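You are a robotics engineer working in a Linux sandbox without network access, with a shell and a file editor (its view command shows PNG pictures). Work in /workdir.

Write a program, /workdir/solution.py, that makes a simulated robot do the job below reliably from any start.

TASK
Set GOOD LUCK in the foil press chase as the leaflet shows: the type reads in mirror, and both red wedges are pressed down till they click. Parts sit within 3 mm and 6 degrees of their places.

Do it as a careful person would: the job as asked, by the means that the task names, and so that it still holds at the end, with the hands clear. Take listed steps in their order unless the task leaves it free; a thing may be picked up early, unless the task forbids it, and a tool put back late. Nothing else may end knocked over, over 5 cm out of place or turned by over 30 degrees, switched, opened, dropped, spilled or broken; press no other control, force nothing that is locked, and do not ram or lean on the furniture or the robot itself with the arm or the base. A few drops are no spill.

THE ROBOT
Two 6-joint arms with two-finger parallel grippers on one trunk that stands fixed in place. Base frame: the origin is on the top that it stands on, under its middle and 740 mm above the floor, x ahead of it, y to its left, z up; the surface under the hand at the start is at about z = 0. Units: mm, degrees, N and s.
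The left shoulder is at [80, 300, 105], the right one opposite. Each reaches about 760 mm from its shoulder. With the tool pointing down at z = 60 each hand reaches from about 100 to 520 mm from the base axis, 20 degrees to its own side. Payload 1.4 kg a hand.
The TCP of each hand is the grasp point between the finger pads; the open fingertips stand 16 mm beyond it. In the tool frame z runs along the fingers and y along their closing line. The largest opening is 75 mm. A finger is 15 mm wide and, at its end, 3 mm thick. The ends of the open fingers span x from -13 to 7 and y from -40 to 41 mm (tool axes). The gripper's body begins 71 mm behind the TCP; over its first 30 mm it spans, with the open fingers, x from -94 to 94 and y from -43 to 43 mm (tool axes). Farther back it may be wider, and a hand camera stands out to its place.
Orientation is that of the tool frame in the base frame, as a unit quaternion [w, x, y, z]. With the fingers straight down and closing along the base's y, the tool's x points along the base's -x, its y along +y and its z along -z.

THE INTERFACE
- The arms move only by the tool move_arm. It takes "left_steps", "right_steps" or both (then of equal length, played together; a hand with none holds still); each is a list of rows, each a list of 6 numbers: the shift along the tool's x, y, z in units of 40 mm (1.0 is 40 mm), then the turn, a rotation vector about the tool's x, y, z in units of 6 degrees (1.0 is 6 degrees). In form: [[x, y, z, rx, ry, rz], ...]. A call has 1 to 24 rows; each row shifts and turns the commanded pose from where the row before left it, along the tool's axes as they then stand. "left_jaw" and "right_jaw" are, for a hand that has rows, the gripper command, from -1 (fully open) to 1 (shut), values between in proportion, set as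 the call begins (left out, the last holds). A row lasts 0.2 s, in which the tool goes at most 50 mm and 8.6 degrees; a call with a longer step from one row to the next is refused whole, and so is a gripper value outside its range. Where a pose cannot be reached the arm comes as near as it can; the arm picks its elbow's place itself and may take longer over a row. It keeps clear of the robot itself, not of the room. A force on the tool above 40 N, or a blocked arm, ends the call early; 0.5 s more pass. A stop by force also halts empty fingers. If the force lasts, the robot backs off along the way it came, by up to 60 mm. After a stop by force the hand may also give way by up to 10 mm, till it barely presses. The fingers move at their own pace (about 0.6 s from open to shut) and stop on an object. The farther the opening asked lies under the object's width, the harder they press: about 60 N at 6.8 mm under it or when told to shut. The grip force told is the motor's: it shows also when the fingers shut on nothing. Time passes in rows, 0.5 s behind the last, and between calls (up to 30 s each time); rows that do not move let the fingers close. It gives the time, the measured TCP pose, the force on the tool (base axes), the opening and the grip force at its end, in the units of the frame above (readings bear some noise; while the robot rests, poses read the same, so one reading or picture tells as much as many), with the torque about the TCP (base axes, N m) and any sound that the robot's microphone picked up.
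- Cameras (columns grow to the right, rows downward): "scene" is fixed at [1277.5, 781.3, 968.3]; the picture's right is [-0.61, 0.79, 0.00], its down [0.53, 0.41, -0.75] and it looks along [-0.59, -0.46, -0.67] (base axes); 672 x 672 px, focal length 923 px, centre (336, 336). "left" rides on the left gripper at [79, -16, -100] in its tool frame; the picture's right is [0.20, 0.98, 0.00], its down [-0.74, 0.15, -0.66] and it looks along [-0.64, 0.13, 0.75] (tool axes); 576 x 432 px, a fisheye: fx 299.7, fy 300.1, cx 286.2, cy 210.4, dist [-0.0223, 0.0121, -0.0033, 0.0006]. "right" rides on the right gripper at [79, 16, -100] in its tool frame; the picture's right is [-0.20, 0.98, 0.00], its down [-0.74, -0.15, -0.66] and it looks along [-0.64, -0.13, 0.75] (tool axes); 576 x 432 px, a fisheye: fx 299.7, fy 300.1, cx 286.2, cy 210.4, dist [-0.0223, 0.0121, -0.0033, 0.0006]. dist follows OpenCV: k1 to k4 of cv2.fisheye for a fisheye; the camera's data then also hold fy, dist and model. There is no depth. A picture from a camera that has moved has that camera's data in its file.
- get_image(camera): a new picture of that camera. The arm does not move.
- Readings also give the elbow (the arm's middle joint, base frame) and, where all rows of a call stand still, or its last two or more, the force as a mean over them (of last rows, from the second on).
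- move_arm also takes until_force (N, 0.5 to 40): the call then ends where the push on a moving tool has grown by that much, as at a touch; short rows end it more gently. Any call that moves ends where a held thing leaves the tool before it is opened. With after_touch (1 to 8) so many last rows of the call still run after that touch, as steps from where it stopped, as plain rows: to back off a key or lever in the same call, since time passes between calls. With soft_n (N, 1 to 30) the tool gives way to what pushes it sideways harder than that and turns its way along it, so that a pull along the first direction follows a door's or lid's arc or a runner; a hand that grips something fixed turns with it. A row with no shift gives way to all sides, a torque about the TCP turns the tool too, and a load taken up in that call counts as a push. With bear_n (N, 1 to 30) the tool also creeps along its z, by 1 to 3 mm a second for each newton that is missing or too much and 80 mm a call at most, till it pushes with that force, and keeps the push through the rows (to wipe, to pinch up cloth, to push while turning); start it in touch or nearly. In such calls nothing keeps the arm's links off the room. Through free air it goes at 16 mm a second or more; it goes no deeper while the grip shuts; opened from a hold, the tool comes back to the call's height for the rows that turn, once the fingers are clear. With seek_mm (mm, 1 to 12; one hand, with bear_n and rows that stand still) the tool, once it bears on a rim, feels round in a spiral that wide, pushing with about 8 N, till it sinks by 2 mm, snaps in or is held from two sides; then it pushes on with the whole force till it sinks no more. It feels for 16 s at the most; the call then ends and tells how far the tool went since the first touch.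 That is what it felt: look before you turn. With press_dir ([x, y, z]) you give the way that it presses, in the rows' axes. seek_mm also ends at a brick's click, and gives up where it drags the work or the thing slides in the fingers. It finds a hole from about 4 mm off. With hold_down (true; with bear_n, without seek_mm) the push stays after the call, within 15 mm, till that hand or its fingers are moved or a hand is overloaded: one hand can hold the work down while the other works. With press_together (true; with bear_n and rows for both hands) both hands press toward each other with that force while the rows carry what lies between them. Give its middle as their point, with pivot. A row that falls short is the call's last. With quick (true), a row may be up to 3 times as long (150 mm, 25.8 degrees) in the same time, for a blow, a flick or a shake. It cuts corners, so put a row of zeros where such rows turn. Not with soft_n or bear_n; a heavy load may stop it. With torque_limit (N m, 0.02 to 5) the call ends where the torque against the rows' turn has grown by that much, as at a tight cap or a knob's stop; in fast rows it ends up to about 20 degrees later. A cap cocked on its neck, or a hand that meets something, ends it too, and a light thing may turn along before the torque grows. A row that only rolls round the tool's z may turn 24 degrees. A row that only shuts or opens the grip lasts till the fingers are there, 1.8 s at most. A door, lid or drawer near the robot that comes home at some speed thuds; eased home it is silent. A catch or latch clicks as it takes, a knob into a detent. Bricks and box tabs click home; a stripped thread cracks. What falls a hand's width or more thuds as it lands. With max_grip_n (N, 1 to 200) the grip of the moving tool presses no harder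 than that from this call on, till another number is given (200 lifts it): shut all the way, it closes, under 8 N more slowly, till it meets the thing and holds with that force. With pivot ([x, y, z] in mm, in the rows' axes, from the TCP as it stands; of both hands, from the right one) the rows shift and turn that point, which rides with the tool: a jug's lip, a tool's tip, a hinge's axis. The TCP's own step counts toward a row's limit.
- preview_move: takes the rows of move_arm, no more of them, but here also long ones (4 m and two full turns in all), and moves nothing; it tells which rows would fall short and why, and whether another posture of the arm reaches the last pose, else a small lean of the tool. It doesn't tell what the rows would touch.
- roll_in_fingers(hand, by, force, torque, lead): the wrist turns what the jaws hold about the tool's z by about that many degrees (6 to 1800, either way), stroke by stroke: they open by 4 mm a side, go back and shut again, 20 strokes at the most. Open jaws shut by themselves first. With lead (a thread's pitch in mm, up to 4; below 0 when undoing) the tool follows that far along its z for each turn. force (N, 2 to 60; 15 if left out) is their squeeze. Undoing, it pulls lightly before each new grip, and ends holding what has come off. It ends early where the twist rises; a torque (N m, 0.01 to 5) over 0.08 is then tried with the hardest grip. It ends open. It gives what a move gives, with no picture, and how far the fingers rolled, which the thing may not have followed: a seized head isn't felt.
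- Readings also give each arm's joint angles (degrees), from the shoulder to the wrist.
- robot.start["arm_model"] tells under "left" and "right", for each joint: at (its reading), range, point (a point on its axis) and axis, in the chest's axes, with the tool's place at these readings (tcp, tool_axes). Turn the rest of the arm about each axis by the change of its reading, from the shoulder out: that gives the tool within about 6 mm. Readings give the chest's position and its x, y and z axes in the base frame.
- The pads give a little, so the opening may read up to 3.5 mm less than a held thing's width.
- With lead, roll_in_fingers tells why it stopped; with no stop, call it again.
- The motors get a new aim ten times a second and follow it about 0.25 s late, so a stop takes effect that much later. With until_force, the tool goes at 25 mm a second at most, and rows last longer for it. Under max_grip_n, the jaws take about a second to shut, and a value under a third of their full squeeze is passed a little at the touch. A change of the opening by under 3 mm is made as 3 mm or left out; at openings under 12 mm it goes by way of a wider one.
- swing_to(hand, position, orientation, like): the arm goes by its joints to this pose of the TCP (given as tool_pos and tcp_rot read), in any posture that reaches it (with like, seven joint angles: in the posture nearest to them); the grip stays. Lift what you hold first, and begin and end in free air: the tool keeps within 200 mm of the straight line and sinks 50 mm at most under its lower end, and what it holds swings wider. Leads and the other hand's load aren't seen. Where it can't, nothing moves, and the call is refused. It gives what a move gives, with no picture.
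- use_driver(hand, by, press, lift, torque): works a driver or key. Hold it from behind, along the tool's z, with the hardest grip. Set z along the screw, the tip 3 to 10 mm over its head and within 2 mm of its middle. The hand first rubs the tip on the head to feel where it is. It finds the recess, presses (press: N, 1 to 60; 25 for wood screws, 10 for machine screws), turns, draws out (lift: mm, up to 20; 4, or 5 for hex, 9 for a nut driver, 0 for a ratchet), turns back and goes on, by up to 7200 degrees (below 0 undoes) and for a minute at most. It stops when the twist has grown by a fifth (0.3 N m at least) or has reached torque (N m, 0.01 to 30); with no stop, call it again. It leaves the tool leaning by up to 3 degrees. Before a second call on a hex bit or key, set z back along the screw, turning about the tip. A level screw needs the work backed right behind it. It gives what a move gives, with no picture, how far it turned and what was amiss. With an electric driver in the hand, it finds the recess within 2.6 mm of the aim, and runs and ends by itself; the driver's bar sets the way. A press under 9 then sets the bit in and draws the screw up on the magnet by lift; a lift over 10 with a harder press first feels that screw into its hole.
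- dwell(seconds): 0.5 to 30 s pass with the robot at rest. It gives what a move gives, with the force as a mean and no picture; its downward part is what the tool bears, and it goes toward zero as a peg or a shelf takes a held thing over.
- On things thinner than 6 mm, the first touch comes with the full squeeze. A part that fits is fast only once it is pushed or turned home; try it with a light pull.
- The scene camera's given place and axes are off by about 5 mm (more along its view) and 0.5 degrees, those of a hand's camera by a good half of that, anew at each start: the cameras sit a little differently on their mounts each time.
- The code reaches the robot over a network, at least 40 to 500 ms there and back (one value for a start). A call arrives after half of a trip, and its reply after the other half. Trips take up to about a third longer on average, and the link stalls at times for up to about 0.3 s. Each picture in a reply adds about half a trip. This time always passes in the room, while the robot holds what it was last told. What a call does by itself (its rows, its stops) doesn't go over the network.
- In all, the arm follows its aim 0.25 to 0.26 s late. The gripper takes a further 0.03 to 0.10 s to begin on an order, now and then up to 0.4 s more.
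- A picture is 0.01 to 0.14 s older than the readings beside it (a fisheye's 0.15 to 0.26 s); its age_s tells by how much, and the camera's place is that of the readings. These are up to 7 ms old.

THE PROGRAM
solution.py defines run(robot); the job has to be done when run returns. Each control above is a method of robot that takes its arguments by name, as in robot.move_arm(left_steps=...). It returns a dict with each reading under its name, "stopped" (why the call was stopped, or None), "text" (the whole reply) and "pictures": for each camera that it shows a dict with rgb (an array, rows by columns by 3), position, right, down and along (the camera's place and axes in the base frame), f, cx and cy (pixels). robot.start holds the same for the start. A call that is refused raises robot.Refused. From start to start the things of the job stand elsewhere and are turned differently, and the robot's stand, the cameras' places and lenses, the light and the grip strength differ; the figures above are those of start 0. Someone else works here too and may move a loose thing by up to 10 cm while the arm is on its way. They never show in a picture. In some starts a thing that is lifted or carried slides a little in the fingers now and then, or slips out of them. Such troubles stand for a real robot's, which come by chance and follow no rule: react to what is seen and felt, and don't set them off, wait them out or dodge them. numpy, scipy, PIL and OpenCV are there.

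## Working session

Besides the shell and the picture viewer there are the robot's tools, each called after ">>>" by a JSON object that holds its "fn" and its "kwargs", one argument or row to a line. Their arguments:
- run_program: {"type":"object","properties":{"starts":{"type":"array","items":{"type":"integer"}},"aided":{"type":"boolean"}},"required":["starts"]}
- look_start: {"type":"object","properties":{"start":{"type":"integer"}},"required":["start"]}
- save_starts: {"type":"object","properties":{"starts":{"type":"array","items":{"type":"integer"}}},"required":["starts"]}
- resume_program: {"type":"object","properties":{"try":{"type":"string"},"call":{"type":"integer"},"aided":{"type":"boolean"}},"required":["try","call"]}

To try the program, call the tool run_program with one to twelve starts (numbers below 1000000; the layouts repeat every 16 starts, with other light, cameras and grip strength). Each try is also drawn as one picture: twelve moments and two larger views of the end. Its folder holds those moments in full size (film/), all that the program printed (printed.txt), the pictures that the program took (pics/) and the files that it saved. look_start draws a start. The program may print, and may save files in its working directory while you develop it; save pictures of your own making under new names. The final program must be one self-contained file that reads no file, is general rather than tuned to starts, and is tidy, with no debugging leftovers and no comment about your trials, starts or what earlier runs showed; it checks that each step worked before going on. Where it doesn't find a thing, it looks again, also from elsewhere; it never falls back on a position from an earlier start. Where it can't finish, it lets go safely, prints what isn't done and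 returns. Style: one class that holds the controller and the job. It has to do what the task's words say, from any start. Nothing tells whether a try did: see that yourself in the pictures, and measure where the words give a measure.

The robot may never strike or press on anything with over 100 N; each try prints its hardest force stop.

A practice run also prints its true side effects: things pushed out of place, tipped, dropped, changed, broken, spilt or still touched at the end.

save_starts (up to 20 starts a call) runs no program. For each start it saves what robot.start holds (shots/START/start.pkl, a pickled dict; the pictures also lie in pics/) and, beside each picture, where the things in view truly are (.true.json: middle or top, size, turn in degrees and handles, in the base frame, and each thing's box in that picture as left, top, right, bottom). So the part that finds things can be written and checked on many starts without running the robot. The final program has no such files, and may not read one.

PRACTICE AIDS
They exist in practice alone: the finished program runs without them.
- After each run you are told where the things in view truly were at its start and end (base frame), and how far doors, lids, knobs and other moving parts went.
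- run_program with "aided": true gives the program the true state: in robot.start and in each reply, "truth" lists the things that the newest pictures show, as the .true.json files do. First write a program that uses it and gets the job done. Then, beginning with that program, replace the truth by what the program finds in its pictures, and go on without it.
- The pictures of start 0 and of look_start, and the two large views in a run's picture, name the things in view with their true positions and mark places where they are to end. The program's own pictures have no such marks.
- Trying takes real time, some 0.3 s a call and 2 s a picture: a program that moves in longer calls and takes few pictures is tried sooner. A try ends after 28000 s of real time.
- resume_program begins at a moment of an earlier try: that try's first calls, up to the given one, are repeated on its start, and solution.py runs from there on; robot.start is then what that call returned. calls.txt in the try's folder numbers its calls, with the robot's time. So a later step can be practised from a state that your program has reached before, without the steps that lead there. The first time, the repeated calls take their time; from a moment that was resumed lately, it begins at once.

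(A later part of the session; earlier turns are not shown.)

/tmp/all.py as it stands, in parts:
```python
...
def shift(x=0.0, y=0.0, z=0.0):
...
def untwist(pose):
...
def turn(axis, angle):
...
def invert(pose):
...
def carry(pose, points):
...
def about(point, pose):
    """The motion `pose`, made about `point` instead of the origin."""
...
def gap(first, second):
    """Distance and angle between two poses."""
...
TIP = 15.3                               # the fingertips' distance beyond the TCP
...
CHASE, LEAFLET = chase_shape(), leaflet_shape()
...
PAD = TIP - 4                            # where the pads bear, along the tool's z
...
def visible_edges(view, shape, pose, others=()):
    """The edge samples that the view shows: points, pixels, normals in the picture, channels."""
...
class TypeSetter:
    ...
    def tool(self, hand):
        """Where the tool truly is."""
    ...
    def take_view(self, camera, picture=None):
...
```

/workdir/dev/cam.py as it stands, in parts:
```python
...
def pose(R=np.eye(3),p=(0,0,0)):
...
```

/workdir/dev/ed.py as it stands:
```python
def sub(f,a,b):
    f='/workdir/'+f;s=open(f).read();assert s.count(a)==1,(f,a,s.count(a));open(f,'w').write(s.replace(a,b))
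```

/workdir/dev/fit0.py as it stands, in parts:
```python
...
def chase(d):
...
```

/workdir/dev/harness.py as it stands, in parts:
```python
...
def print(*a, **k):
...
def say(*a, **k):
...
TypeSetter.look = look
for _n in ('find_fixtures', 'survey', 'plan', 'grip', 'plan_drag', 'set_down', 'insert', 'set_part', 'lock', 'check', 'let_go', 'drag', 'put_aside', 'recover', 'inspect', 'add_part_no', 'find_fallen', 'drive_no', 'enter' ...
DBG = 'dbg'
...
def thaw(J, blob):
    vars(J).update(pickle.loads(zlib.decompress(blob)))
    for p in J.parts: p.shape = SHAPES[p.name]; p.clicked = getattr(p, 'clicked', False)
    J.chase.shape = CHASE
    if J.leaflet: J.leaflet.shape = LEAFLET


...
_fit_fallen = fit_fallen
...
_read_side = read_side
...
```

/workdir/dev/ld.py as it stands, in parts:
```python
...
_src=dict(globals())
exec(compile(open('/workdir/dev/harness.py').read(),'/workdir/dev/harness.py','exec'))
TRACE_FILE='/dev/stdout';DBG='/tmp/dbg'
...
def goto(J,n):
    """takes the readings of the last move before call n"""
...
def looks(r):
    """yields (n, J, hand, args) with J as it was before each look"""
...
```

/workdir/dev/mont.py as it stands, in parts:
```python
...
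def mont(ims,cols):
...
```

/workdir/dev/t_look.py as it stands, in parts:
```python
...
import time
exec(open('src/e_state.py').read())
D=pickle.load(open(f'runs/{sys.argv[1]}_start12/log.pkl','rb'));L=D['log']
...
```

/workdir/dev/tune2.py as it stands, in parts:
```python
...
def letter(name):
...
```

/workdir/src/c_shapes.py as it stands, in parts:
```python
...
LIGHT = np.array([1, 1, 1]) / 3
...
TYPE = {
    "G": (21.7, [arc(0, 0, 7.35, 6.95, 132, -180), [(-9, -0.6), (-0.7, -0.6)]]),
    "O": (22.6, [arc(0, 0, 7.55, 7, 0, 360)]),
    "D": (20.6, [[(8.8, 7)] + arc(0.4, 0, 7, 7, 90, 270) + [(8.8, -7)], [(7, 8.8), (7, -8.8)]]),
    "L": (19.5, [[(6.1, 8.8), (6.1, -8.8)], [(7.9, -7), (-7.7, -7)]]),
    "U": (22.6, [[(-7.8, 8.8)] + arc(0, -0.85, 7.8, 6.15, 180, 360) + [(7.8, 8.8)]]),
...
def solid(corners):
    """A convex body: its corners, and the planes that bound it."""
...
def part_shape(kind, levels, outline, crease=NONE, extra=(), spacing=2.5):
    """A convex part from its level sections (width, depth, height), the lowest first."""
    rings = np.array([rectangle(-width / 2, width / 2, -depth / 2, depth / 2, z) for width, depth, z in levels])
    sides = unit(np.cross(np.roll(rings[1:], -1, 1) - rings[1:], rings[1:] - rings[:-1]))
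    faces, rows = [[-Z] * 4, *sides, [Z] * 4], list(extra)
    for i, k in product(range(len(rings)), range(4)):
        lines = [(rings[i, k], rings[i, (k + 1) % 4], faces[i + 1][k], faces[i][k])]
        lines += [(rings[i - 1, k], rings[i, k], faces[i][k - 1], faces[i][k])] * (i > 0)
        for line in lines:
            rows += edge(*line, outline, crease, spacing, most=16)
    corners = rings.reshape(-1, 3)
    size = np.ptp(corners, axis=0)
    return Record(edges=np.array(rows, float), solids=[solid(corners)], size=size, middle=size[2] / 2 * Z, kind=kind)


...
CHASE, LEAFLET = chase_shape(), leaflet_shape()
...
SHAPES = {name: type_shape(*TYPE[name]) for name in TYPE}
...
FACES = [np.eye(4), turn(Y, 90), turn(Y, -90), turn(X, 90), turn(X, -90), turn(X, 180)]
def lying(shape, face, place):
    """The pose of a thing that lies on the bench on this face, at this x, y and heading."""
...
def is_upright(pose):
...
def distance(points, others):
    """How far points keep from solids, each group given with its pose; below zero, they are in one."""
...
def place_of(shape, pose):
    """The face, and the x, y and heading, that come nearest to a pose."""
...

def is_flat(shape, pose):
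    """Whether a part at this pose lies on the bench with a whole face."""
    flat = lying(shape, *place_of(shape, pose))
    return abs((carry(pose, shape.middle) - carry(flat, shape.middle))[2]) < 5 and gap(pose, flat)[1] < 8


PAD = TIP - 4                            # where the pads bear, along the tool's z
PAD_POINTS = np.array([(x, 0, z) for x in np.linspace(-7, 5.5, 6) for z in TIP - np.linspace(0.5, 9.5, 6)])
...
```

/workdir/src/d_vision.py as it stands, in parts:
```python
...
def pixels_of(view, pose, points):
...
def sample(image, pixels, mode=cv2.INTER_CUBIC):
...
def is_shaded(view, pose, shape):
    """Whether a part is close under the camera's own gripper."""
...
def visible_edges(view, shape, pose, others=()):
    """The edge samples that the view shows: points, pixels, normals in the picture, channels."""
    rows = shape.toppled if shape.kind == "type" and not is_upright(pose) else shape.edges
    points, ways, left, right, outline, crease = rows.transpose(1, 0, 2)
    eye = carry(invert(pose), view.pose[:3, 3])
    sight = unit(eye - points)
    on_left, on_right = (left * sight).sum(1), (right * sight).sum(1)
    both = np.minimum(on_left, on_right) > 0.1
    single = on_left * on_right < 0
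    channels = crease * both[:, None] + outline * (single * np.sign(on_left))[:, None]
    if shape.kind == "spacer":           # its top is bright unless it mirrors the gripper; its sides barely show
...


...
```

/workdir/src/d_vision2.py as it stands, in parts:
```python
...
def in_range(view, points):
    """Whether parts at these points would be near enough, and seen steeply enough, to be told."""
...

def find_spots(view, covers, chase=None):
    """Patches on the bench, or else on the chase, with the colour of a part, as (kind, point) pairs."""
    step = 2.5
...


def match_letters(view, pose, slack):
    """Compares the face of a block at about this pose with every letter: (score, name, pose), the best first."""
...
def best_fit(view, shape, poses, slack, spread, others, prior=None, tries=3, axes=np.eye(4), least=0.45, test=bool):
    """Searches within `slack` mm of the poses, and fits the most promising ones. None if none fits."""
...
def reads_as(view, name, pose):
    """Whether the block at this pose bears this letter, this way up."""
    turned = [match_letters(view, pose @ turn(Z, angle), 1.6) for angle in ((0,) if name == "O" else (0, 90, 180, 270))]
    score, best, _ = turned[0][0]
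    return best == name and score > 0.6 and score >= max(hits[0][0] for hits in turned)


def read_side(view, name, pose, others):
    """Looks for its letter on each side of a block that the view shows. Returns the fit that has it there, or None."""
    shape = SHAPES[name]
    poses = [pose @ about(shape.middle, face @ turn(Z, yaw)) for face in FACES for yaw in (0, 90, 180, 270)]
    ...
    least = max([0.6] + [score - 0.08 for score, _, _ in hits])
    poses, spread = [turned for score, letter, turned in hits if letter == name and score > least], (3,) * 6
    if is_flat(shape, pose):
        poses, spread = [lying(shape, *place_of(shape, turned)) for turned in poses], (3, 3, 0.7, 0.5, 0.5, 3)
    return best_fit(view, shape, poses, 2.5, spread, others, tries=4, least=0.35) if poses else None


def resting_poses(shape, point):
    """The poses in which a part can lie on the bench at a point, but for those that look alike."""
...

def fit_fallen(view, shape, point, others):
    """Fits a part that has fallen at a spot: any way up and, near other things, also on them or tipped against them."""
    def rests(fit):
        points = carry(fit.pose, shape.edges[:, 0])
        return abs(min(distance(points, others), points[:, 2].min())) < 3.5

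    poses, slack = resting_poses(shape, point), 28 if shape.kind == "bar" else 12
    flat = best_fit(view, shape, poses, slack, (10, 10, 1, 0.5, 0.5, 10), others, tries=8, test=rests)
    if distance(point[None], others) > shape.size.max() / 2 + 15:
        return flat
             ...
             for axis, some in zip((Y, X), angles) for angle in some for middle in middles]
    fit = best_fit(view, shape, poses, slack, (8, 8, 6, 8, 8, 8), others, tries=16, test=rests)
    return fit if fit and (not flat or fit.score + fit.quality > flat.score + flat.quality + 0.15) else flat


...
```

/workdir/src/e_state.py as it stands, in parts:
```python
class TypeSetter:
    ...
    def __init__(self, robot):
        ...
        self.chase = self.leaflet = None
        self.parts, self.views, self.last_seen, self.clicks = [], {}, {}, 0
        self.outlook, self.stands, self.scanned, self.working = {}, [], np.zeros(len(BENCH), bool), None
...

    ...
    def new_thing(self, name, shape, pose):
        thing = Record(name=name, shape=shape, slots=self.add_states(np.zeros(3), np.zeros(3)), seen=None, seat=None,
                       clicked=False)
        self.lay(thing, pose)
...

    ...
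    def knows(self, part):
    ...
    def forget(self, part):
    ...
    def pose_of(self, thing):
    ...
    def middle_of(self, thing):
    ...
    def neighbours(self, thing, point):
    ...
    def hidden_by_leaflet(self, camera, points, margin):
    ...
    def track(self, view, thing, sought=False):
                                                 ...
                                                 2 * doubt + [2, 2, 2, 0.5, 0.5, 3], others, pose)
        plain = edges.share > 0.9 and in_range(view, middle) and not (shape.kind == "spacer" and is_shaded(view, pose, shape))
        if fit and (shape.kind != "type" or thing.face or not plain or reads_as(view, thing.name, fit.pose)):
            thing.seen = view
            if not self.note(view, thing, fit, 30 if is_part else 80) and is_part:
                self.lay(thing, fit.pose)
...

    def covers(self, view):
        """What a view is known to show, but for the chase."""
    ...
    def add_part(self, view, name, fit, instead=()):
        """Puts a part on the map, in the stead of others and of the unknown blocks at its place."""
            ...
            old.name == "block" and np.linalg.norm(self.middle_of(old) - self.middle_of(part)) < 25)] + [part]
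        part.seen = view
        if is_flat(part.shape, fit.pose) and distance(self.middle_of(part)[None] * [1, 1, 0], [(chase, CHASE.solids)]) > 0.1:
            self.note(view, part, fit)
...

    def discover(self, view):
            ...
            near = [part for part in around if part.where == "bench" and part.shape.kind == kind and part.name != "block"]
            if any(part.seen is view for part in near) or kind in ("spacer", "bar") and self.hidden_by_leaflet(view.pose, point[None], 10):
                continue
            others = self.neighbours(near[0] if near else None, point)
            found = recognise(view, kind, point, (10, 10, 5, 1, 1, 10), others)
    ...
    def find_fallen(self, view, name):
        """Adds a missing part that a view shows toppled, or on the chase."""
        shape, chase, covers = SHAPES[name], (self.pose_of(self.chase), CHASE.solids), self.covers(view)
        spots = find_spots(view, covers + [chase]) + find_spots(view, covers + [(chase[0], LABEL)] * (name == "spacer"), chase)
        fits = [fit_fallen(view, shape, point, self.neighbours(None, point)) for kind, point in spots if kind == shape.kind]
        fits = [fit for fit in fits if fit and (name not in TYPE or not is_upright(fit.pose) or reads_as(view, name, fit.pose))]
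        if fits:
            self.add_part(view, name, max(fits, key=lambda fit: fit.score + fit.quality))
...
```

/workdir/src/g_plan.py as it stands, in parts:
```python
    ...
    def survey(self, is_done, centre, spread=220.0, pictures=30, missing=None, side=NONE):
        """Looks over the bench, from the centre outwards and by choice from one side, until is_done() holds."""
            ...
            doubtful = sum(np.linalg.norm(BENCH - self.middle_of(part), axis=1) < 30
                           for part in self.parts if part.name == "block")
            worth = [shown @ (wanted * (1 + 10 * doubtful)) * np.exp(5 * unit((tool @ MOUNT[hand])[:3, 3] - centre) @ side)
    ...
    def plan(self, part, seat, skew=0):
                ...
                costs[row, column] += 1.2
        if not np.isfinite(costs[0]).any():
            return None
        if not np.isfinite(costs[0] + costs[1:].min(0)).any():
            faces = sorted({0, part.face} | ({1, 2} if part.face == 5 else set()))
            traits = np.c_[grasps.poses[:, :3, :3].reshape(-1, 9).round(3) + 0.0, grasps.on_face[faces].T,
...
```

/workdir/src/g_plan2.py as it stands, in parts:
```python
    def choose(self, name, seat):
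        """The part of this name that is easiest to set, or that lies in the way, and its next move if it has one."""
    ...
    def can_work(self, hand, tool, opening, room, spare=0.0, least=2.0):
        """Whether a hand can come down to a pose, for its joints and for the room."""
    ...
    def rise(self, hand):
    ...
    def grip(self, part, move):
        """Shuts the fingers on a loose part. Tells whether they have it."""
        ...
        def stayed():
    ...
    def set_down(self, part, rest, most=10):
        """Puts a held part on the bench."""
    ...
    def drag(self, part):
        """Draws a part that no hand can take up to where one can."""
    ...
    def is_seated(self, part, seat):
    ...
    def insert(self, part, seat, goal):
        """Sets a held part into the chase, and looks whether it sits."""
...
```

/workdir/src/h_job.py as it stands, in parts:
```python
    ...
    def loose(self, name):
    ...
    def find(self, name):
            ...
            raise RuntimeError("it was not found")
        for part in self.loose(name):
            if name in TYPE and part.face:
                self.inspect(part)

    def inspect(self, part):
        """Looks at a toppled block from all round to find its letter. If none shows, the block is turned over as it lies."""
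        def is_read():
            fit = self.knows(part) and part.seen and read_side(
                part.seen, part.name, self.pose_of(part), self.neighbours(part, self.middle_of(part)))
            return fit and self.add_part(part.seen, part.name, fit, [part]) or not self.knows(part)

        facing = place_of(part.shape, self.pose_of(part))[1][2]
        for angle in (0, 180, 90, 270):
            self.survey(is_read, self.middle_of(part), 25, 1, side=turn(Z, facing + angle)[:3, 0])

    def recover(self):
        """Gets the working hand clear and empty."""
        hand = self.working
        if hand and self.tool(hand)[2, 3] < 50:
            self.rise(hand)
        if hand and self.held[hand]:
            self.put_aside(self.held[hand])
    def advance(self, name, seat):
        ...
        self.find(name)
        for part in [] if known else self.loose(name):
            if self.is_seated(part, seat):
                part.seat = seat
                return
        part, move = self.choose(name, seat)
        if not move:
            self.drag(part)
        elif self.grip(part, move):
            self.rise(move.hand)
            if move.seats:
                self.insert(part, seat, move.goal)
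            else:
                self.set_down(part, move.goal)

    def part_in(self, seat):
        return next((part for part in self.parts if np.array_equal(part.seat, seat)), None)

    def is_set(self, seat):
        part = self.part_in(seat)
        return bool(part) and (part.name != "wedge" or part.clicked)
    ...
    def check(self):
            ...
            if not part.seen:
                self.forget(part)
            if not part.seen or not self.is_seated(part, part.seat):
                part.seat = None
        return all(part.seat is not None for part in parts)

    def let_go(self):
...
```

View /workdir/dev/m0.png

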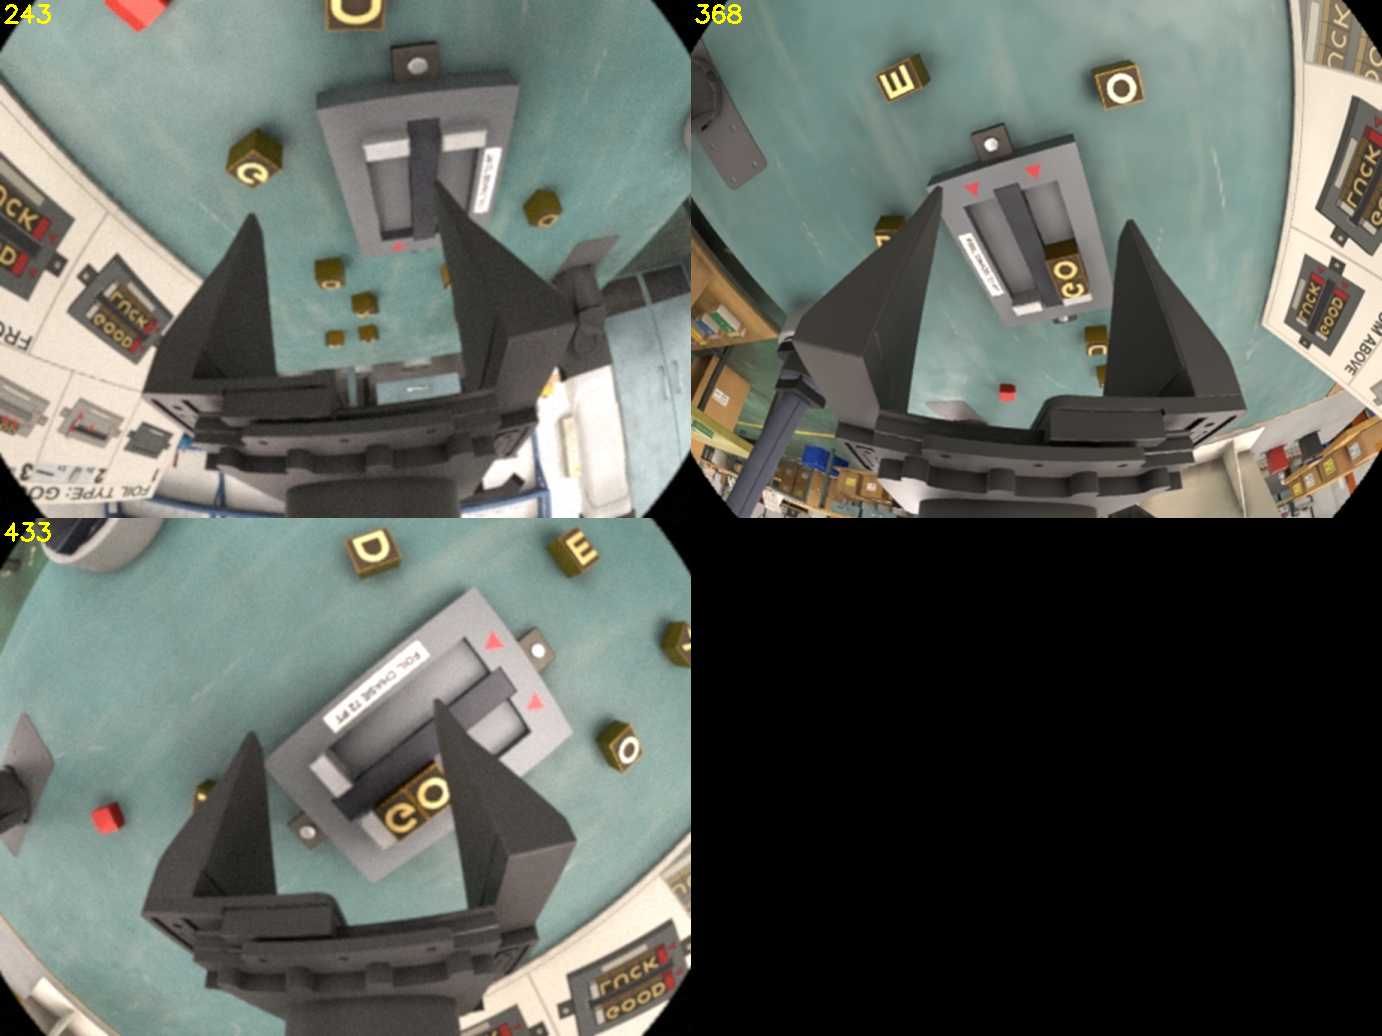

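```bash
cd /workdir && cat > /tmp/e1.py <<'EOF'
exec(open('/workdir/dev/ed.py').read())
# shapes
s=open('src/c_shapes.py').read()
a=s.index('def is_flat');b=s.index('PAD = TIP - 4')
s=s[:a]+'''def is_level(shape, pose):
    """Whether a part at this pose lies flat on one of its faces."""
    return gap(pose, lying(shape, *place_of(shape, pose)))[1] < 8


'''+s[b:]
open('src/c_shapes.py','w').write(s)
sub('src/c_shapes.py','''    return Record(edges=np.array(rows, float), solids=[solid(corners)], size=size, middle=size[2] / 2 * Z, kind=kind)''',
'''    return Record(edges=np.array(rows, float), toppled=np.array(rows, float), solids=[solid(corners)], size=size,
                  middle=size[2] / 2 * Z, kind=kind)''')
sub('src/d_vision.py','''    rows = shape.toppled if shape.kind == "type" and not is_upright(pose) else shape.edges
''','''    rows = shape.edges if is_upright(pose) else getattr(shape, "toppled", shape.edges)
''')
sub('src/d_vision2.py','''def find_spots(''','''def is_close(view, point):
    """Whether a part at this point is seen so well that it can't be mistaken."""
    return np.linalg.norm(point - view.pose[:3, 3]) < min(290, 1.6 * (view.pose[2, 3] - 12))


def find_spots(''')
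sub('src/d_vision2.py','''def read_side(view, name, pose, others):''','''def is_blank(view, shape, pose):
    """Whether the top of a block at this pose is plain brass, without a letter."""
    flat = FACES[place_of(shape, pose)[0]]
    spots = np.array([(x, y, 0.5) for x, y in product(np.linspace(-0.3, 0.3, 7), repeat=2)]) @ flat[:3, :3] * shape.size
    light = sample(view.image, pixels_of(view, pose, spots + shape.middle)[None], cv2.INTER_LINEAR)[0] @ LIGHT
    return light.std() < 0.2 * light.mean()


def read_side(view, name, pose, spread, others):''')
sub('src/d_vision2.py','''    poses, spread = [turned for score, letter, turned in hits if letter == name and score > least], (3,) * 6
    if is_flat(shape, pose):
        poses, spread = [lying(shape, *place_of(shape, turned)) for turned in poses], (3, 3, 0.7, 0.5, 0.5, 3)
''','''    poses, spread = [turned for score, letter, turned in hits if letter == name and score > least], (3,) * 6
    if on_bench:
        poses, spread = [lying(shape, *place_of(shape, turned)) for turned in poses], (3, 3, 0.7, 0.5, 0.5, 3)
''')
sub('src/d_vision2.py','def read_side(view, name, pose, spread, others):','def read_side(view, name, pose, on_bench, others):')
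sub('src/d_vision2.py','''def fit_fallen(view, shape, point, others):
    """Fits a part that has fallen at a spot: any way up and, near other things, also on them or tipped against them."""
    def rests(fit):
        points = carry(fit.pose, shape.edges[:, 0])
        return abs(min(distance(points, others), points[:, 2].min())) < 3.5

    poses, slack = resting_poses(shape, point), 28 if shape.kind == "bar" else 12
    flat = best_fit(view, shape, poses, slack, (10, 10, 1, 0.5, 0.5, 10), others, tries=8, test=rests)
''','''def fit_fallen(view, name, point, others):
    """Fits a part that has fallen at a spot: any way up and, near other things, also on them or tipped against them."""
    def is_likely(fit):
        points = carry(fit.pose, shape.edges[:, 0])
        if abs(min(distance(points, others), points[:, 2].min())) > 3.5 or fit.share < 0.5:
            return False
        return name not in TYPE or (reads_as(view, name, fit.pose) if is_upright(fit.pose) else is_blank(view, shape, fit.pose))

    shape = SHAPES[name]
    poses, slack = resting_poses(shape, point), 28 if shape.kind == "bar" else 12
    flat = best_fit(view, shape, poses, slack, (10, 10, 1, 0.5, 0.5, 10), others, tries=8, test=is_likely)
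''')
sub('src/d_vision2.py','tries=16, test=rests)','tries=16, test=is_likely)')
# map
sub('src/e_state.py','''                       clicked=False)''','''                       sure=False, clicked=False)''')
sub('src/e_state.py','''        plain = edges.share > 0.9 and in_range(view, middle) and not (shape.kind == "spacer" and is_shaded(view, pose, shape))
        if fit and (shape.kind != "type" or thing.face or not plain or reads_as(view, thing.name, fit.pose)):
            thing.seen = view
''','''        plain = (edges.share > 0.9 and in_range(view, middle) and (sought or is_close(view, middle) or not thing.sure)
                 and not (shape.kind == "spacer" and is_shaded(view, pose, shape)))
        if fit and (shape.kind != "type" or thing.face or not plain or reads_as(view, thing.name, fit.pose)):
            thing.seen, thing.sure = view, thing.sure or plain and is_close(view, middle)
''')
sub('src/e_state.py','''        part.seen = view
        if is_flat(part.shape, fit.pose) and distance(''','''        part.seen, part.sure = view, fit.share > 0.9 and is_close(view, self.middle_of(part))
        if is_level(part.shape, fit.pose) and distance(''')
sub('src/e_state.py','''            if any(part.seen is view for part in near) or kind in ("spacer", "bar") and self.hidden_by_leaflet(view.pose, point[None], 10):
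                continue
''','''            if (any(part.seen is view or part.sure and not is_close(view, point) for part in near)
                    or kind in ("spacer", "bar") and self.hidden_by_leaflet(view.pose, point[None], 10)):
                continue
''')
sub('src/e_state.py','''        shape, chase, covers = SHAPES[name], (self.pose_of(self.chase), CHASE.solids), self.covers(view)
''','''        chase, covers = (self.pose_of(self.chase), CHASE.solids), self.covers(view)
''')
sub('src/e_state.py','''        fits = [fit_fallen(view, shape, point, self.neighbours(None, point)) for kind, point in spots if kind == shape.kind]
        fits = [fit for fit in fits if fit and (name not in TYPE or not is_upright(fit.pose) or reads_as(view, name, fit.pose))]
''','''        fits = [fit_fallen(view, name, point, self.neighbours(None, point)) for kind, point in spots
                if kind == SHAPES[name].kind and is_close(view, point)]
        fits = [fit for fit in fits if fit]
''')
sub('src/g_plan.py','''                           for part in self.parts if part.name == "block")''','''                           for part in self.parts if part.where == "bench" and not part.sure)''')
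sub('src/g_plan.py','''        if not np.isfinite(costs[0]).any():
            return None
''','''        if not np.isfinite(costs[0]).any():
            return None
        costs[0] += self.random.uniform(0, 4 * max(0, self.misses - 1), costs.shape[1])
''')
sub('src/e_state.py','''        self.parts, self.views, self.last_seen, self.clicks = [], {}, {}, 0''','''        self.parts, self.views, self.last_seen, self.clicks, self.misses = [], {}, {}, 0, 0''')
sub('src/g_plan2.py','''            self.forget(part)
        if not stayed() or not self.can_work(''','''            self.forget(part)
        if stayed() and part.name in TYPE and not part.face and not part.sure:
            self.inspect(part)
            return False
        if not stayed() or not self.can_work(''')
s=open('src/h_job.py').read()
a=s.index('        for part in self.loose(name):\n            if name in TYPE and part.face');b=s.index('    def recover')
s=s[:a]+'''        for part in self.loose(name):
            if name in TYPE and part.face:
                self.inspect(part)

    def inspect(self, part):
        """Looks at a block from all round to read its letter. A toppled one that shows none is turned over as it lies."""
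        def is_read():
            if self.knows(part) and part.seen and (part.face or part.where == "chase"):
                fit = read_side(part.seen, part.name, self.pose_of(part), part.where == "bench",
                                self.neighbours(part, self.middle_of(part)))
                if fit:
                    self.add_part(part.seen, part.name, fit, [part]).sure = True
            return not self.knows(part) or part.sure and not part.face

        facing = place_of(part.shape, self.pose_of(part))[1][2]
        for angle in (0, 180, 90, 270):
            self.survey(is_read, self.middle_of(part), 25, 1, side=turn(Z, facing + angle)[:3, 0])
        if not part.face and not is_read():
            self.forget(part)

'''+s[b:]
open('src/h_job.py','w').write(s)
sub('src/h_job.py','''        for part in [] if known else self.loose(name):
            if self.is_seated(part, seat):
                part.seat = seat
                return
        part, move = self.choose(name, seat)
        if not move:
            self.drag(part)
        elif self.grip(part, move):
            self.rise(move.hand)
            if move.seats:
                self.insert(part, seat, move.goal)
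            else:
                self.set_down(part, move.goal)
''','''        for part in [] if known else self.loose(name):
            if self.is_seated(part, seat):
                part.seat = seat
                return
        if not self.loose(name):
            return
        part, move = self.choose(name, seat)
        if not move:
            self.drag(part)
        elif self.grip(part, move):
            self.misses = 0
            self.rise(move.hand)
            if move.seats:
                self.insert(part, seat, move.goal)
            else:
                self.set_down(part, move.goal)
        else:
            self.misses += 1
''')
sub('dev/harness.py','''def fit_fallen(view, shape, point, others):
    t0 = time.process_time(); f = _fit_fallen(view, shape, point, others)''','''def fit_fallen(view, name, point, others):
    t0 = time.process_time(); f = _fit_fallen(view, name, point, others); shape = SHAPES[name]''')
sub('dev/harness.py','''def read_side(view, name, pose, others):
    f = _read_side(view, name, pose, others)
    say(''','''def read_side(view, name, pose, *a):
    f = _read_side(view, name, pose, *a)
    if f: say(''')
sub('dev/harness.py',"p.clicked = getattr(p, 'clicked', False)","p.clicked = getattr(p, 'clicked', False); p.sure = getattr(p, 'sure', True)")
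sub('dev/harness.py',"'find_fallen', ","")
EOF
python /tmp/e1.py; cat dev/t_reg.py;  N=80 dev/py dev/t_fall.py 033 O 207 209 211 213 215 225 262 278 | grep fallen; dev/py dev/t_fall.py 034_start72 O 342 368 433 469 | cut -c1-150; dev/py dev/t_fall.py 034_start65 spacer 96 103 109
```

```text
import json
def say(*a,**k): pass
def overlay(*a,**k): pass
def tname(t):
    n=t['name'].split();return n[1].upper() if n[0]=='letter' else n[-1]
for r in sys.argv[1:]:
    lay=int(rundir(r).split('start')[-1])%16
    T={(tname(t),*t['centre'][:2]) for c in('scene','left','right') for t in json.load(open(f'/workdir/shots/{lay}/pics/000_{c}.true.json'))['things']}
    ev=[];st=[];t0=time.time();k=0
    for n,J,hand,a in looks(r):
        old=list(J.parts);fresh=[p for p in old if p.where=='chase' and p.seat is None]
        for p in old:
            if p.where=='chase' and not any(p is o for o in fresh): p.seen=1
        v=J.look(hand,*a);k+=1
        for p in J.parts:
            m=J.middle_of(p)[:2]
            if not any(p is o for o in old) and p.name!='block':
                near=[t for t in T if np.hypot(*(m-t[1:]))<18]
                if not near or near[0][0]!=p.name: ev.append(f'{n}:+{p.name}{p.face}{m.round().astype(int)}'+(f'is {near[0][0]}' if near else ''))
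        for p in old:
            if not J.knows(p) and p.name!='block' and not any(o.name==p.name and np.linalg.norm(J.middle_of(o)-J.middle_of(p))<12 for o in J.parts): ev.append(f'{n}:-{p.name}{J.middle_of(p)[:2].round().astype(int)}')
        for p in fresh: st.append(f'{n}:{p.name}'+(str(J.offset(p,shift(*p.local[:2,3]*[1,0]+[0,22*np.sign(p.local[1,3])*(p.name!="bar")],6)).round(1)[1:]) if p.seen is v else ' unseen'))
    print(r,k,round(time.time()-t0),*ev);print('   ',*st)
342
       8 [365.8 387.3  10.9] [0. 0. 1.] s 0.67 q 1.00 n 22 d -1.0 z -0.0 False
       8 [365.8 387.3  10.9] [-0. -0.  1.] s 0.67 q 1.00 n 22 d -1.0 z -0.0 False
       16 [366.7 387.1  11.2] [ 0.03 -0.01  1.  ] s 0.70 q 0.96 n 22 d -0.7 z -0.0 False
       16 [366.7 387.1  11.2] [-0.03  0.01  1.  ] s 0.70 q 0.96 n 22 d -0.7 z -0.0 False
    fallen? [369. 393.] None 3.5s
368
    self.track(view, self.chase)
    ~~~~~~~~~~^^^^^^^^^^^^^^^^^^
  File "/tmp/all.py", line 1166, in track
    thing.seen, thing.sure = view, thing.sure or plain and is_close(view, middle)
                                   ^^^^^^^^^^
AttributeError: 'types.SimpleNamespace' object has no attribute 'sure'
96
    self.track(view, self.chase)
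    ~~~~~~~~~~^^^^^^^^^^^^^^^^^^
  File "/tmp/all.py", line 1166, in track
    thing.seen, thing.sure = view, thing.sure or plain and is_close(view, middle)
                                   ^^^^^^^^^^
AttributeError: 'types.SimpleNamespace' object has no attribute 'sure'
```

```bash
cd /workdir && python - <<'EOF'
exec(open('/workdir/dev/ed.py').read())
sub('dev/harness.py',"    J.chase.shape = CHASE\n    if J.leaflet: J.leaflet.shape = LEAFLET","    J.chase.shape = CHASE; J.chase.sure = True\n    if J.leaflet: J.leaflet.shape = LEAFLET; J.leaflet.sure = True")
EOF
N=80 dev/py dev/t_fall.py 033 O 207 209 211 213 215 225 262 278 | grep fallen; K=0 dev/py dev/t_fall.py 034_start72 O 368 433 469 | cut -c1-150; dev/py dev/t_fall.py 034_start65 spacer 96 103 109; dev/py dev/raw.py 034_start72 342
```

```text
    fallen? [348. -49.] (array([346.1, -50.6,  12.9]), 'up', array([-0.,  1., -0.]), 'face', 3, 0.61, np.float64(0.65)) 5.8s
    fallen? [350. -46.] (array([346.2, -50.4,  12.6]), 'up', array([0., 1., 0.]), 'face', 3, 0.66, np.float64(0.75)) 8.3s
    fallen? [342. -42.] (array([345.5, -49.3,  11.7]), 'up', array([ 0.,  1., -0.]), 'face', 3, 0.68, np.float64(0.93)) 5.0s
    fallen? [352. -47.] (array([346.4, -50.5,  12.6]), 'up', array([ 0.,  1., -0.]), 'face', 3, 0.68, np.float64(0.82)) 6.1s
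    fallen? [347. -48.] (array([347.2, -49.6,  12.4]), 'up', array([0.09, 1.  , 0.05]), 'face', 3, 0.79, np.float64(1.0)) 5.3s
368
433
469
    fallen? [431. 103.] (array([428.7, 102.6,  12. ]), 'up', array([-1.,  0.,  0.]), 'face', 1, 0.78, np.float64(0.82)) 0.3s
    fallen? [244. 210.] None 4.2s
96
103
109
Traceback (most recent call last):
  File "/tmp/_run_12294.py", line 29, in <module>
    cv2.imwrite('/workdir/dev/m0.png',mont(ims,6 if shape.kind!='bar' else 4))
                                                    ^^^^^
NameError: name 'shape' is not defined
```

View /workdir/dev/m0.png

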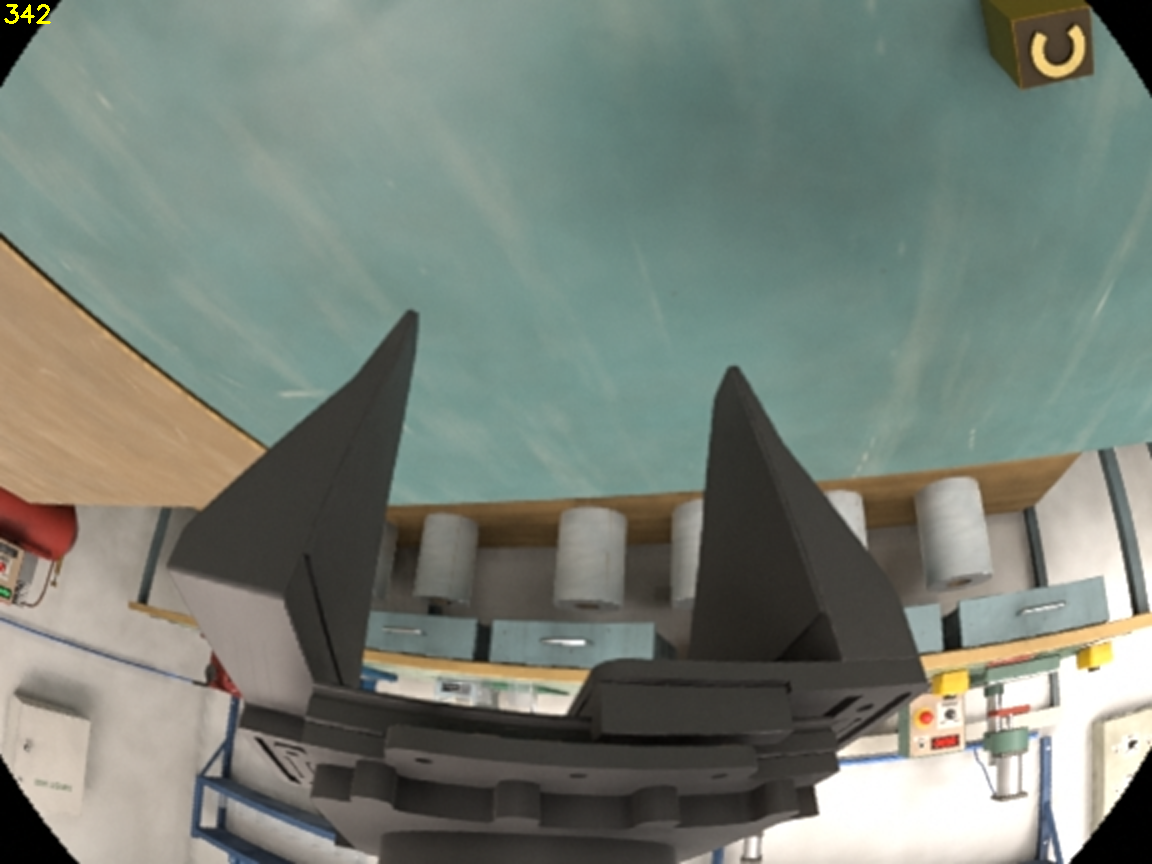

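```bash
cd /workdir && python - <<'EOF'
exec(open('/workdir/dev/ed.py').read())
sub('src/d_vision2.py','''    turned = [match_letters(view, pose @ turn(Z, angle), 1.6) for angle in ((0,) if name == "O" else (0, 90, 180, 270))]
    score, best, _ = turned[0][0]
    return best == name and score > 0.6 and score >= max(hits[0][0] for hits in turned)
''','''    score, best, angle = max((*match_letters(view, pose @ turn(Z, angle), 1.6)[0][:2], angle) for angle in (0, 90, 180, 270))
    return best == name and score > 0.6 and (angle == 0 or name == "O")
''')
EOF
W=600 dev/py dev/t_reg.py 030_start65 030_start72 031_start78 031_start79 031_start76| grep -v '^    '
```

```text
030_start65 114 41 19:+G0[127 380] 131:+G0[127 382] 162:+spacer1[  83 -170]
   
030_start72 99 39 16:+K0[333 315] 16:-K[354 264]
   
031_start78 114 57 13:+G0[117 234] 52:-O[405 -10] 120:+G0[109 238]
   
031_start79 107 43
   
031_start76 276 185
   
```

```bash
cd /workdir && grep -v 'find_fallen\|read_side None\|< survey\|> survey' runs/034_start71/trace.txt | grep -A42 '^\[679\] !!' | cut -c1-170 | tail -n 36;  grep -v 'find_fallen\|read_side None\|< survey\|> survey' runs/034_start71/trace.txt | grep -A22 '^\[717\] ! enter' | cut -c1-170
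```

```text
[683] < plan <left lean -0 seats True n 1 skew 0 goal [307. 150.]> cpu 1.8
[685] 1129s > grip <wedge> <left lean -0 seats True n 1 skew 0 goal [307. 150.]>
  [688] look left [273.7 -32.4  69.2]h76 - - wedge   0.3s
  [690] look left [276.  -33.2  30.4]h76 - - wedge   0.1s
  [692] look left [277.8 -31.7  29.4]h77 - - wedge   0.1s
[693] < grip True cpu 0.6
[694] 1142s > insert <wedge> [-51.  22.   6.]h0 [306.9 150.    6. ]h-90
    held wedge True [-1.  -0.2  1.  -0.   0.6  0.1] 
  [697] look left [308.  155.6  71.2]h-90 C - wedge O* O* D* L* U* C* K* wedge^   0.7s
[697] 1150s > enter <wedge> [-51.  22.   6.]h0 0
    [698] stage wedge at [ 0.6 -3.  19.  -6.7  0.  -0.2] F [-0.2  1.2  2. ] open 24.3
    held wedge True [-0.8  0.4  1.8 -0.1  4.7  0.1] 
  [699] look left [307.1 152.   54.8]h-90 C - wedge^   0.2s
    [703] stage wedge at [ 1.6 -3.  18.  -6.5 -0.5  0. ] F [-2.1 -2.1 11.5] open 24.3
    [704] stage wedge at [ 1.4 -0.7 17.9 -6.8 -0.5 -0.4] F [-2.  -3.2 11.9] open 24.3
    [705] stage wedge at [ 1.3 -1.4 16.3 -4.3 -0.9  0.1] F [-3.  -1.5 13.7] open 24.0
    [706] stage wedge at [-1.  -1.4 12.2  0.3 -0.3  0.1] F [-3.8 -1.7 14.2] open 24.3
    [707] stage wedge at [-2.8 -1.   7.5  0.2  0.3  0. ] F [-1.6 -1.1 15.6] open 24.3
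[707] < enter False cpu 0.2
    held wedge True [ 1.5 -0.1 -0.  -0.  11.4  0.1] 
  [709] look left [305.1 155.7  72.9]h-89 C - wedge O* O* D* L* U* C* K* wedge^   0.8s
[709] 1170s > enter <wedge> [-51.  22.   6.]h0 1
    [710] stage wedge at [-2.5 -5.  11.9 -7.1  0.4  0.2] F [-1.  -0.9 -0.1] open 24.3
    held wedge True [ 1.7 -0.2 -0.4 -0.1 11.6  0.1] 
  [711] look left [305.4 154.9  46.9]h-91 C - wedge^   0.1s
    [715] stage wedge at [-1.  -2.7 11.6 -6.6  0.2 -0.1] F [0.2 2.7 4.4] open 24.3
    [716] stage wedge at [-1.5  6.5 10.4 -5.2  0.2 -0.3] F [-1.   0.1  1.1] open 24.3
    [717] stage wedge at [-1.4  6.5  7.7 -2.9 -0.1 -0.2] F [-0.4  2.7  3.1] open 24.3
[717] ! enter raised out of reach
[717] ! insert raised out of reach
[717] 1182s > recover
[718] 1184s > put_aside <wedge>
[718] 1184s > set_down <wedge> [355. 225.   0.]h-90 11
    held wedge True [ 1.3 -0.1  0.2  0.  11.2  0. ] 
  [720] look left [353.3 226.1  68.2]h-90 C - wedge E D* K* wedge^   0.4s
  [726] look left [354.4 230.3  64.7]h-90 C - wedge E D* K* wedge   0.4s
[717] ! enter raised out of reach
[717] ! insert raised out of reach
[717] 1182s > recover
[718] 1184s > put_aside <wedge>
[718] 1184s > set_down <wedge> [355. 225.   0.]h-90 11
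    held wedge True [ 1.3 -0.1  0.2  0.  11.2  0. ] 
  [720] look left [353.3 226.1  68.2]h-90 C - wedge E D* K* wedge^   0.4s
  [726] look left [354.4 230.3  64.7]h-90 C - wedge E D* K* wedge   0.4s
[726] 1194s > plan <wedge> [-51.  22.   6.]h0 0
[726] < plan <left lean -90 seats False n 3 skew 0 goal [377.  90.]> cpu 2.2
[726] 1194s > plan <wedge> [-51.  22.   6.]h0 0
[726] < plan <left lean -10 seats True n 1 skew 0 goal [307. 152.]> cpu 1.8
[727] 1194s > grip <wedge> <left lean -10 seats True n 1 skew 0 goal [307. 152.]>
  [729] look left [354.5 229.1  68.3]h-90 C - wedge E D* C* K* wedge   0.5s
  [731] look left [354.8 228.8  31.5]h-90 C -   GONE ['wedge'] 0.1s
[733] < grip False cpu 0.7
[733] 1206s > recover
  [736] look left [349.7 224.  130.9]h-105 C L wedge E NEW [('wedge', 1, 354, 224)]  0.8s
[736] 1209s > plan <wedge> [-51.  22.   6.]h0 0
[736] < plan <left lean -90 seats False n 3 skew 0 goal [380.  90.]> cpu 2.3
[736] 1209s > plan <wedge> [-51.  22.   6.]h0 0
[736] < plan <left lean -40 seats False n 2 skew 0 goal [380.  25.]> cpu 2.2
[736] 1209s > grip <wedge> <left lean -40 seats False n 2 skew 0 goal [380.  25.]>
```

```bash
cd /workdir && grep SEATED runs/034_start71/trace.txt; dev/py dev/raw.py 034_start71 697:560,330,200 699:560,330,200 709:560,330,200 711:560,330,200
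```

```text
[77] SEATED bar [-1.9  0.1 -1.2  0.6  4.5  0.8]
[137] SEATED spacer [-1.6 -0.1  1.2  0.2 -0.7 -0.3]
[176] SEATED spacer [-2.   0.5  1.5  1.6  0.4  1.1]
[223] SEATED G [ 0.4 -0.3  1.1 -0.3 -0.6  0.8]
[264] SEATED O [ 0.9  0.   1.1  0.1 -1.4  1.1]
[353] SEATED O [ 0.5  0.1  1.1 -0.2 -1.   1.4]
[442] SEATED D [ 0.7 -0.1  1.2 -0.5 -1.   0.8]
[504] SEATED L [ 2.2 -0.4  2.4 -0.2 -1.8  0.3]
[552] SEATED U [ 1.9 -0.1  2.2 -0.3 -1.2  0.8]
[616] SEATED C [-0.3 -0.   1.3 -1.3 -2.5 -0.4]
[661] SEATED K [-0.1 -0.   0.4 -1.  -1.9 -0.6]
[785] SEATED wedge [ 0.4 -0.   0.7 -0.1  0.3 -0.4]
[872] SEATED wedge [ 0.9 -0.3  0.6 -0.5 -0.1  0.5]
```

View /workdir/dev/m0.png

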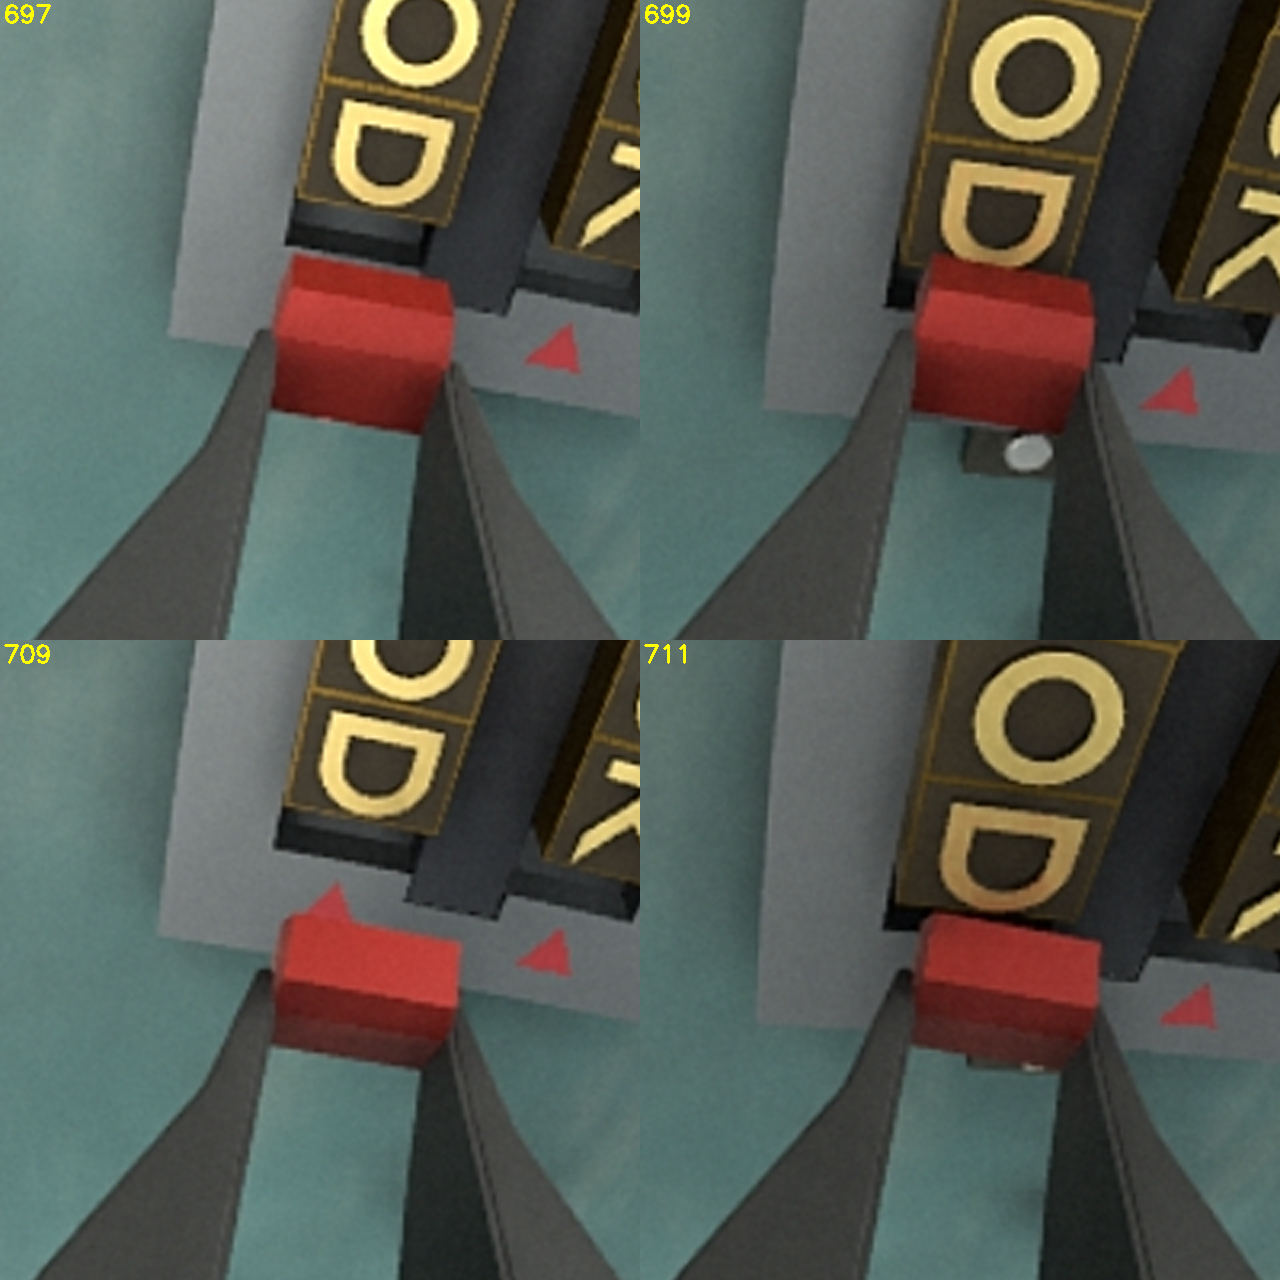

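```bash
cd /workdir && cat > dev/t_held.py <<'EOF'
def say(*a,**k): pass
for r in sys.argv[1:]:
    out=[];k=0
    for n,J,hand,a in looks(r):
        part=J.held[hand]
        if not part or (a and not a[0]): continue
        goto(J,n);view=J.take_view(hand);tool = view.pose @ invert(J.mount[hand]);others=J.neighbours(part, tool[:3, 3])
        poses = [tool @ about(PAD * Z, turn(Y, angle)) @ part.local for angle in range(-12, 13, 4)]
        f=best_fit(view, part.shape, poses, 4, (3, 0.5, 1.5, 0.5, 4, 0.5), others, tool @ part.grip,axes=tool, least=0.4)
        poses = [tool @ shift(z=slide) @ about(PAD * Z, turn(Y, angle)) @ part.local for angle in range(-42, 43, 6) for slide in (0, 6)]
        w=best_fit(view, part.shape, poses, 10, (6, 0.5, 6, 0.5, 12, 0.5), (), tries=6, axes=tool)
        d=lambda f: f and (untwist(about(-PAD*Z,invert(tool)@f.pose@invert(part.grip)))[[0,2,4]].round(1),round(float(f.score+f.quality),2))
        k+=1
        if not f or w and w.score+w.quality>f.score+f.quality+0.07 and max(gap(f.pose,w.pose))>3: print(r,n,part.name,d(f),d(w))
    print(r,k)
EOF
dev/py dev/t_held.py 034_start71 034_start72 030_start65 030_start68 030_start73 031_start78 031_start79 031_start76
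```

```text
034_start71 384 D (array([ 0.5, -0.2, -0.1]), 1.44) (array([ -3.8,   0.6, -18.9]), 1.63)
034_start71 697 wedge (array([-1. ,  1. ,  0.6]), 1.1) (array([-1.7,  1.9, 30.2]), 1.39)
034_start71 720 wedge (array([ 1.3,  0.2, 11.2]), 1.32) (array([  6.1,   0.7, -29.1]), 1.56)
034_start71 848 wedge (array([-1. ,  1. ,  6.8]), 1.46) (array([-0.7,  1.1, -0.5]), 1.53)
034_start71 25
034_start72 100 spacer (array([-2.5,  1.3, -3.4]), 0.99) (array([  0.9,   1.1, -44.6]), 1.32)
034_start72 171 spacer (array([-1.5,  0.8,  4.6]), 0.98) (array([-5.5,  6. ,  2.4]), 1.29)
034_start72 399 O (array([ 2.2, -1.3, -6.9]), 0.96) (array([-3.9,  7.4,  2.1]), 1.12)
034_start72 10
030_start65 143 G None (array([5.4, 5.4, 4. ]), 1.87)
030_start65 18
030_start68 21
030_start73 19
031_start78 18
031_start79 18
031_start76 460 wedge (array([-0.3,  0.5, -1.2]), 1.51) (array([-2.7,  5. ,  9.3]), 1.67)
031_start76 16
```

```bash
cd /workdir && cat > dev/t_held2.py <<'EOF'
def say(*a,**k): pass
ims=[]
for arg in sys.argv[1:]:
    r,ns=arg.split(':');ns=list(map(int,ns.split(',')))
    for n,J,hand,a in looks(r):
        if n not in ns: continue
        part=J.held[hand]
        goto(J,n);view=J.take_view(hand);tool = view.pose @ invert(J.mount[hand]);others=J.neighbours(part, tool[:3, 3])
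        poses = [tool @ about(PAD * Z, turn(Y, angle)) @ part.local for angle in range(-12, 13, 4)]
        f=best_fit(view, part.shape, poses, 4, (3, 0.5, 1.5, 0.5, 4, 0.5), others, tool @ part.grip,axes=tool, least=0.4)
        poses = [tool @ shift(z=slide) @ about(PAD * Z, turn(Y, angle)) @ part.local for angle in range(-42, 43, 6) for slide in (0, 6)]
        w=best_fit(view, part.shape, poses, 10, (6, 0.5, 6, 0.5, 12, 0.5), (), tries=6, axes=tool)
        for g in (f,w):
            z=4;im=cv2.resize((255*(view.image/255)**.7).astype(np.uint8)[...,::-1],None,fx=z,fy=z,interpolation=cv2.INTER_CUBIC)
            if g:
                for p in visible_edges(view,part.shape,g.pose).pixels: cv2.circle(im,tuple(np.round((p+.5)*z).astype(int)),2,(255,255,0),-1)
            c=(pixels_of(view,tool@part.local,part.shape.middle)*z).astype(int);R=190
            im=cv2.copyMakeBorder(im,R,R,R,R,0)[c[1]:c[1]+2*R,c[0]:c[0]+2*R].copy();cv2.putText(im,f'{n} {g and g.score+g.quality:.2f}',(3,22),0,.7,(0,255,255),2);ims.append(im)
cv2.imwrite('/workdir/dev/m0.png',mont(ims,4))
EOF
dev/py dev/t_held2.py 034_start71:384,697,709,720,848 031_start76:460
```

```text
(no output)
```

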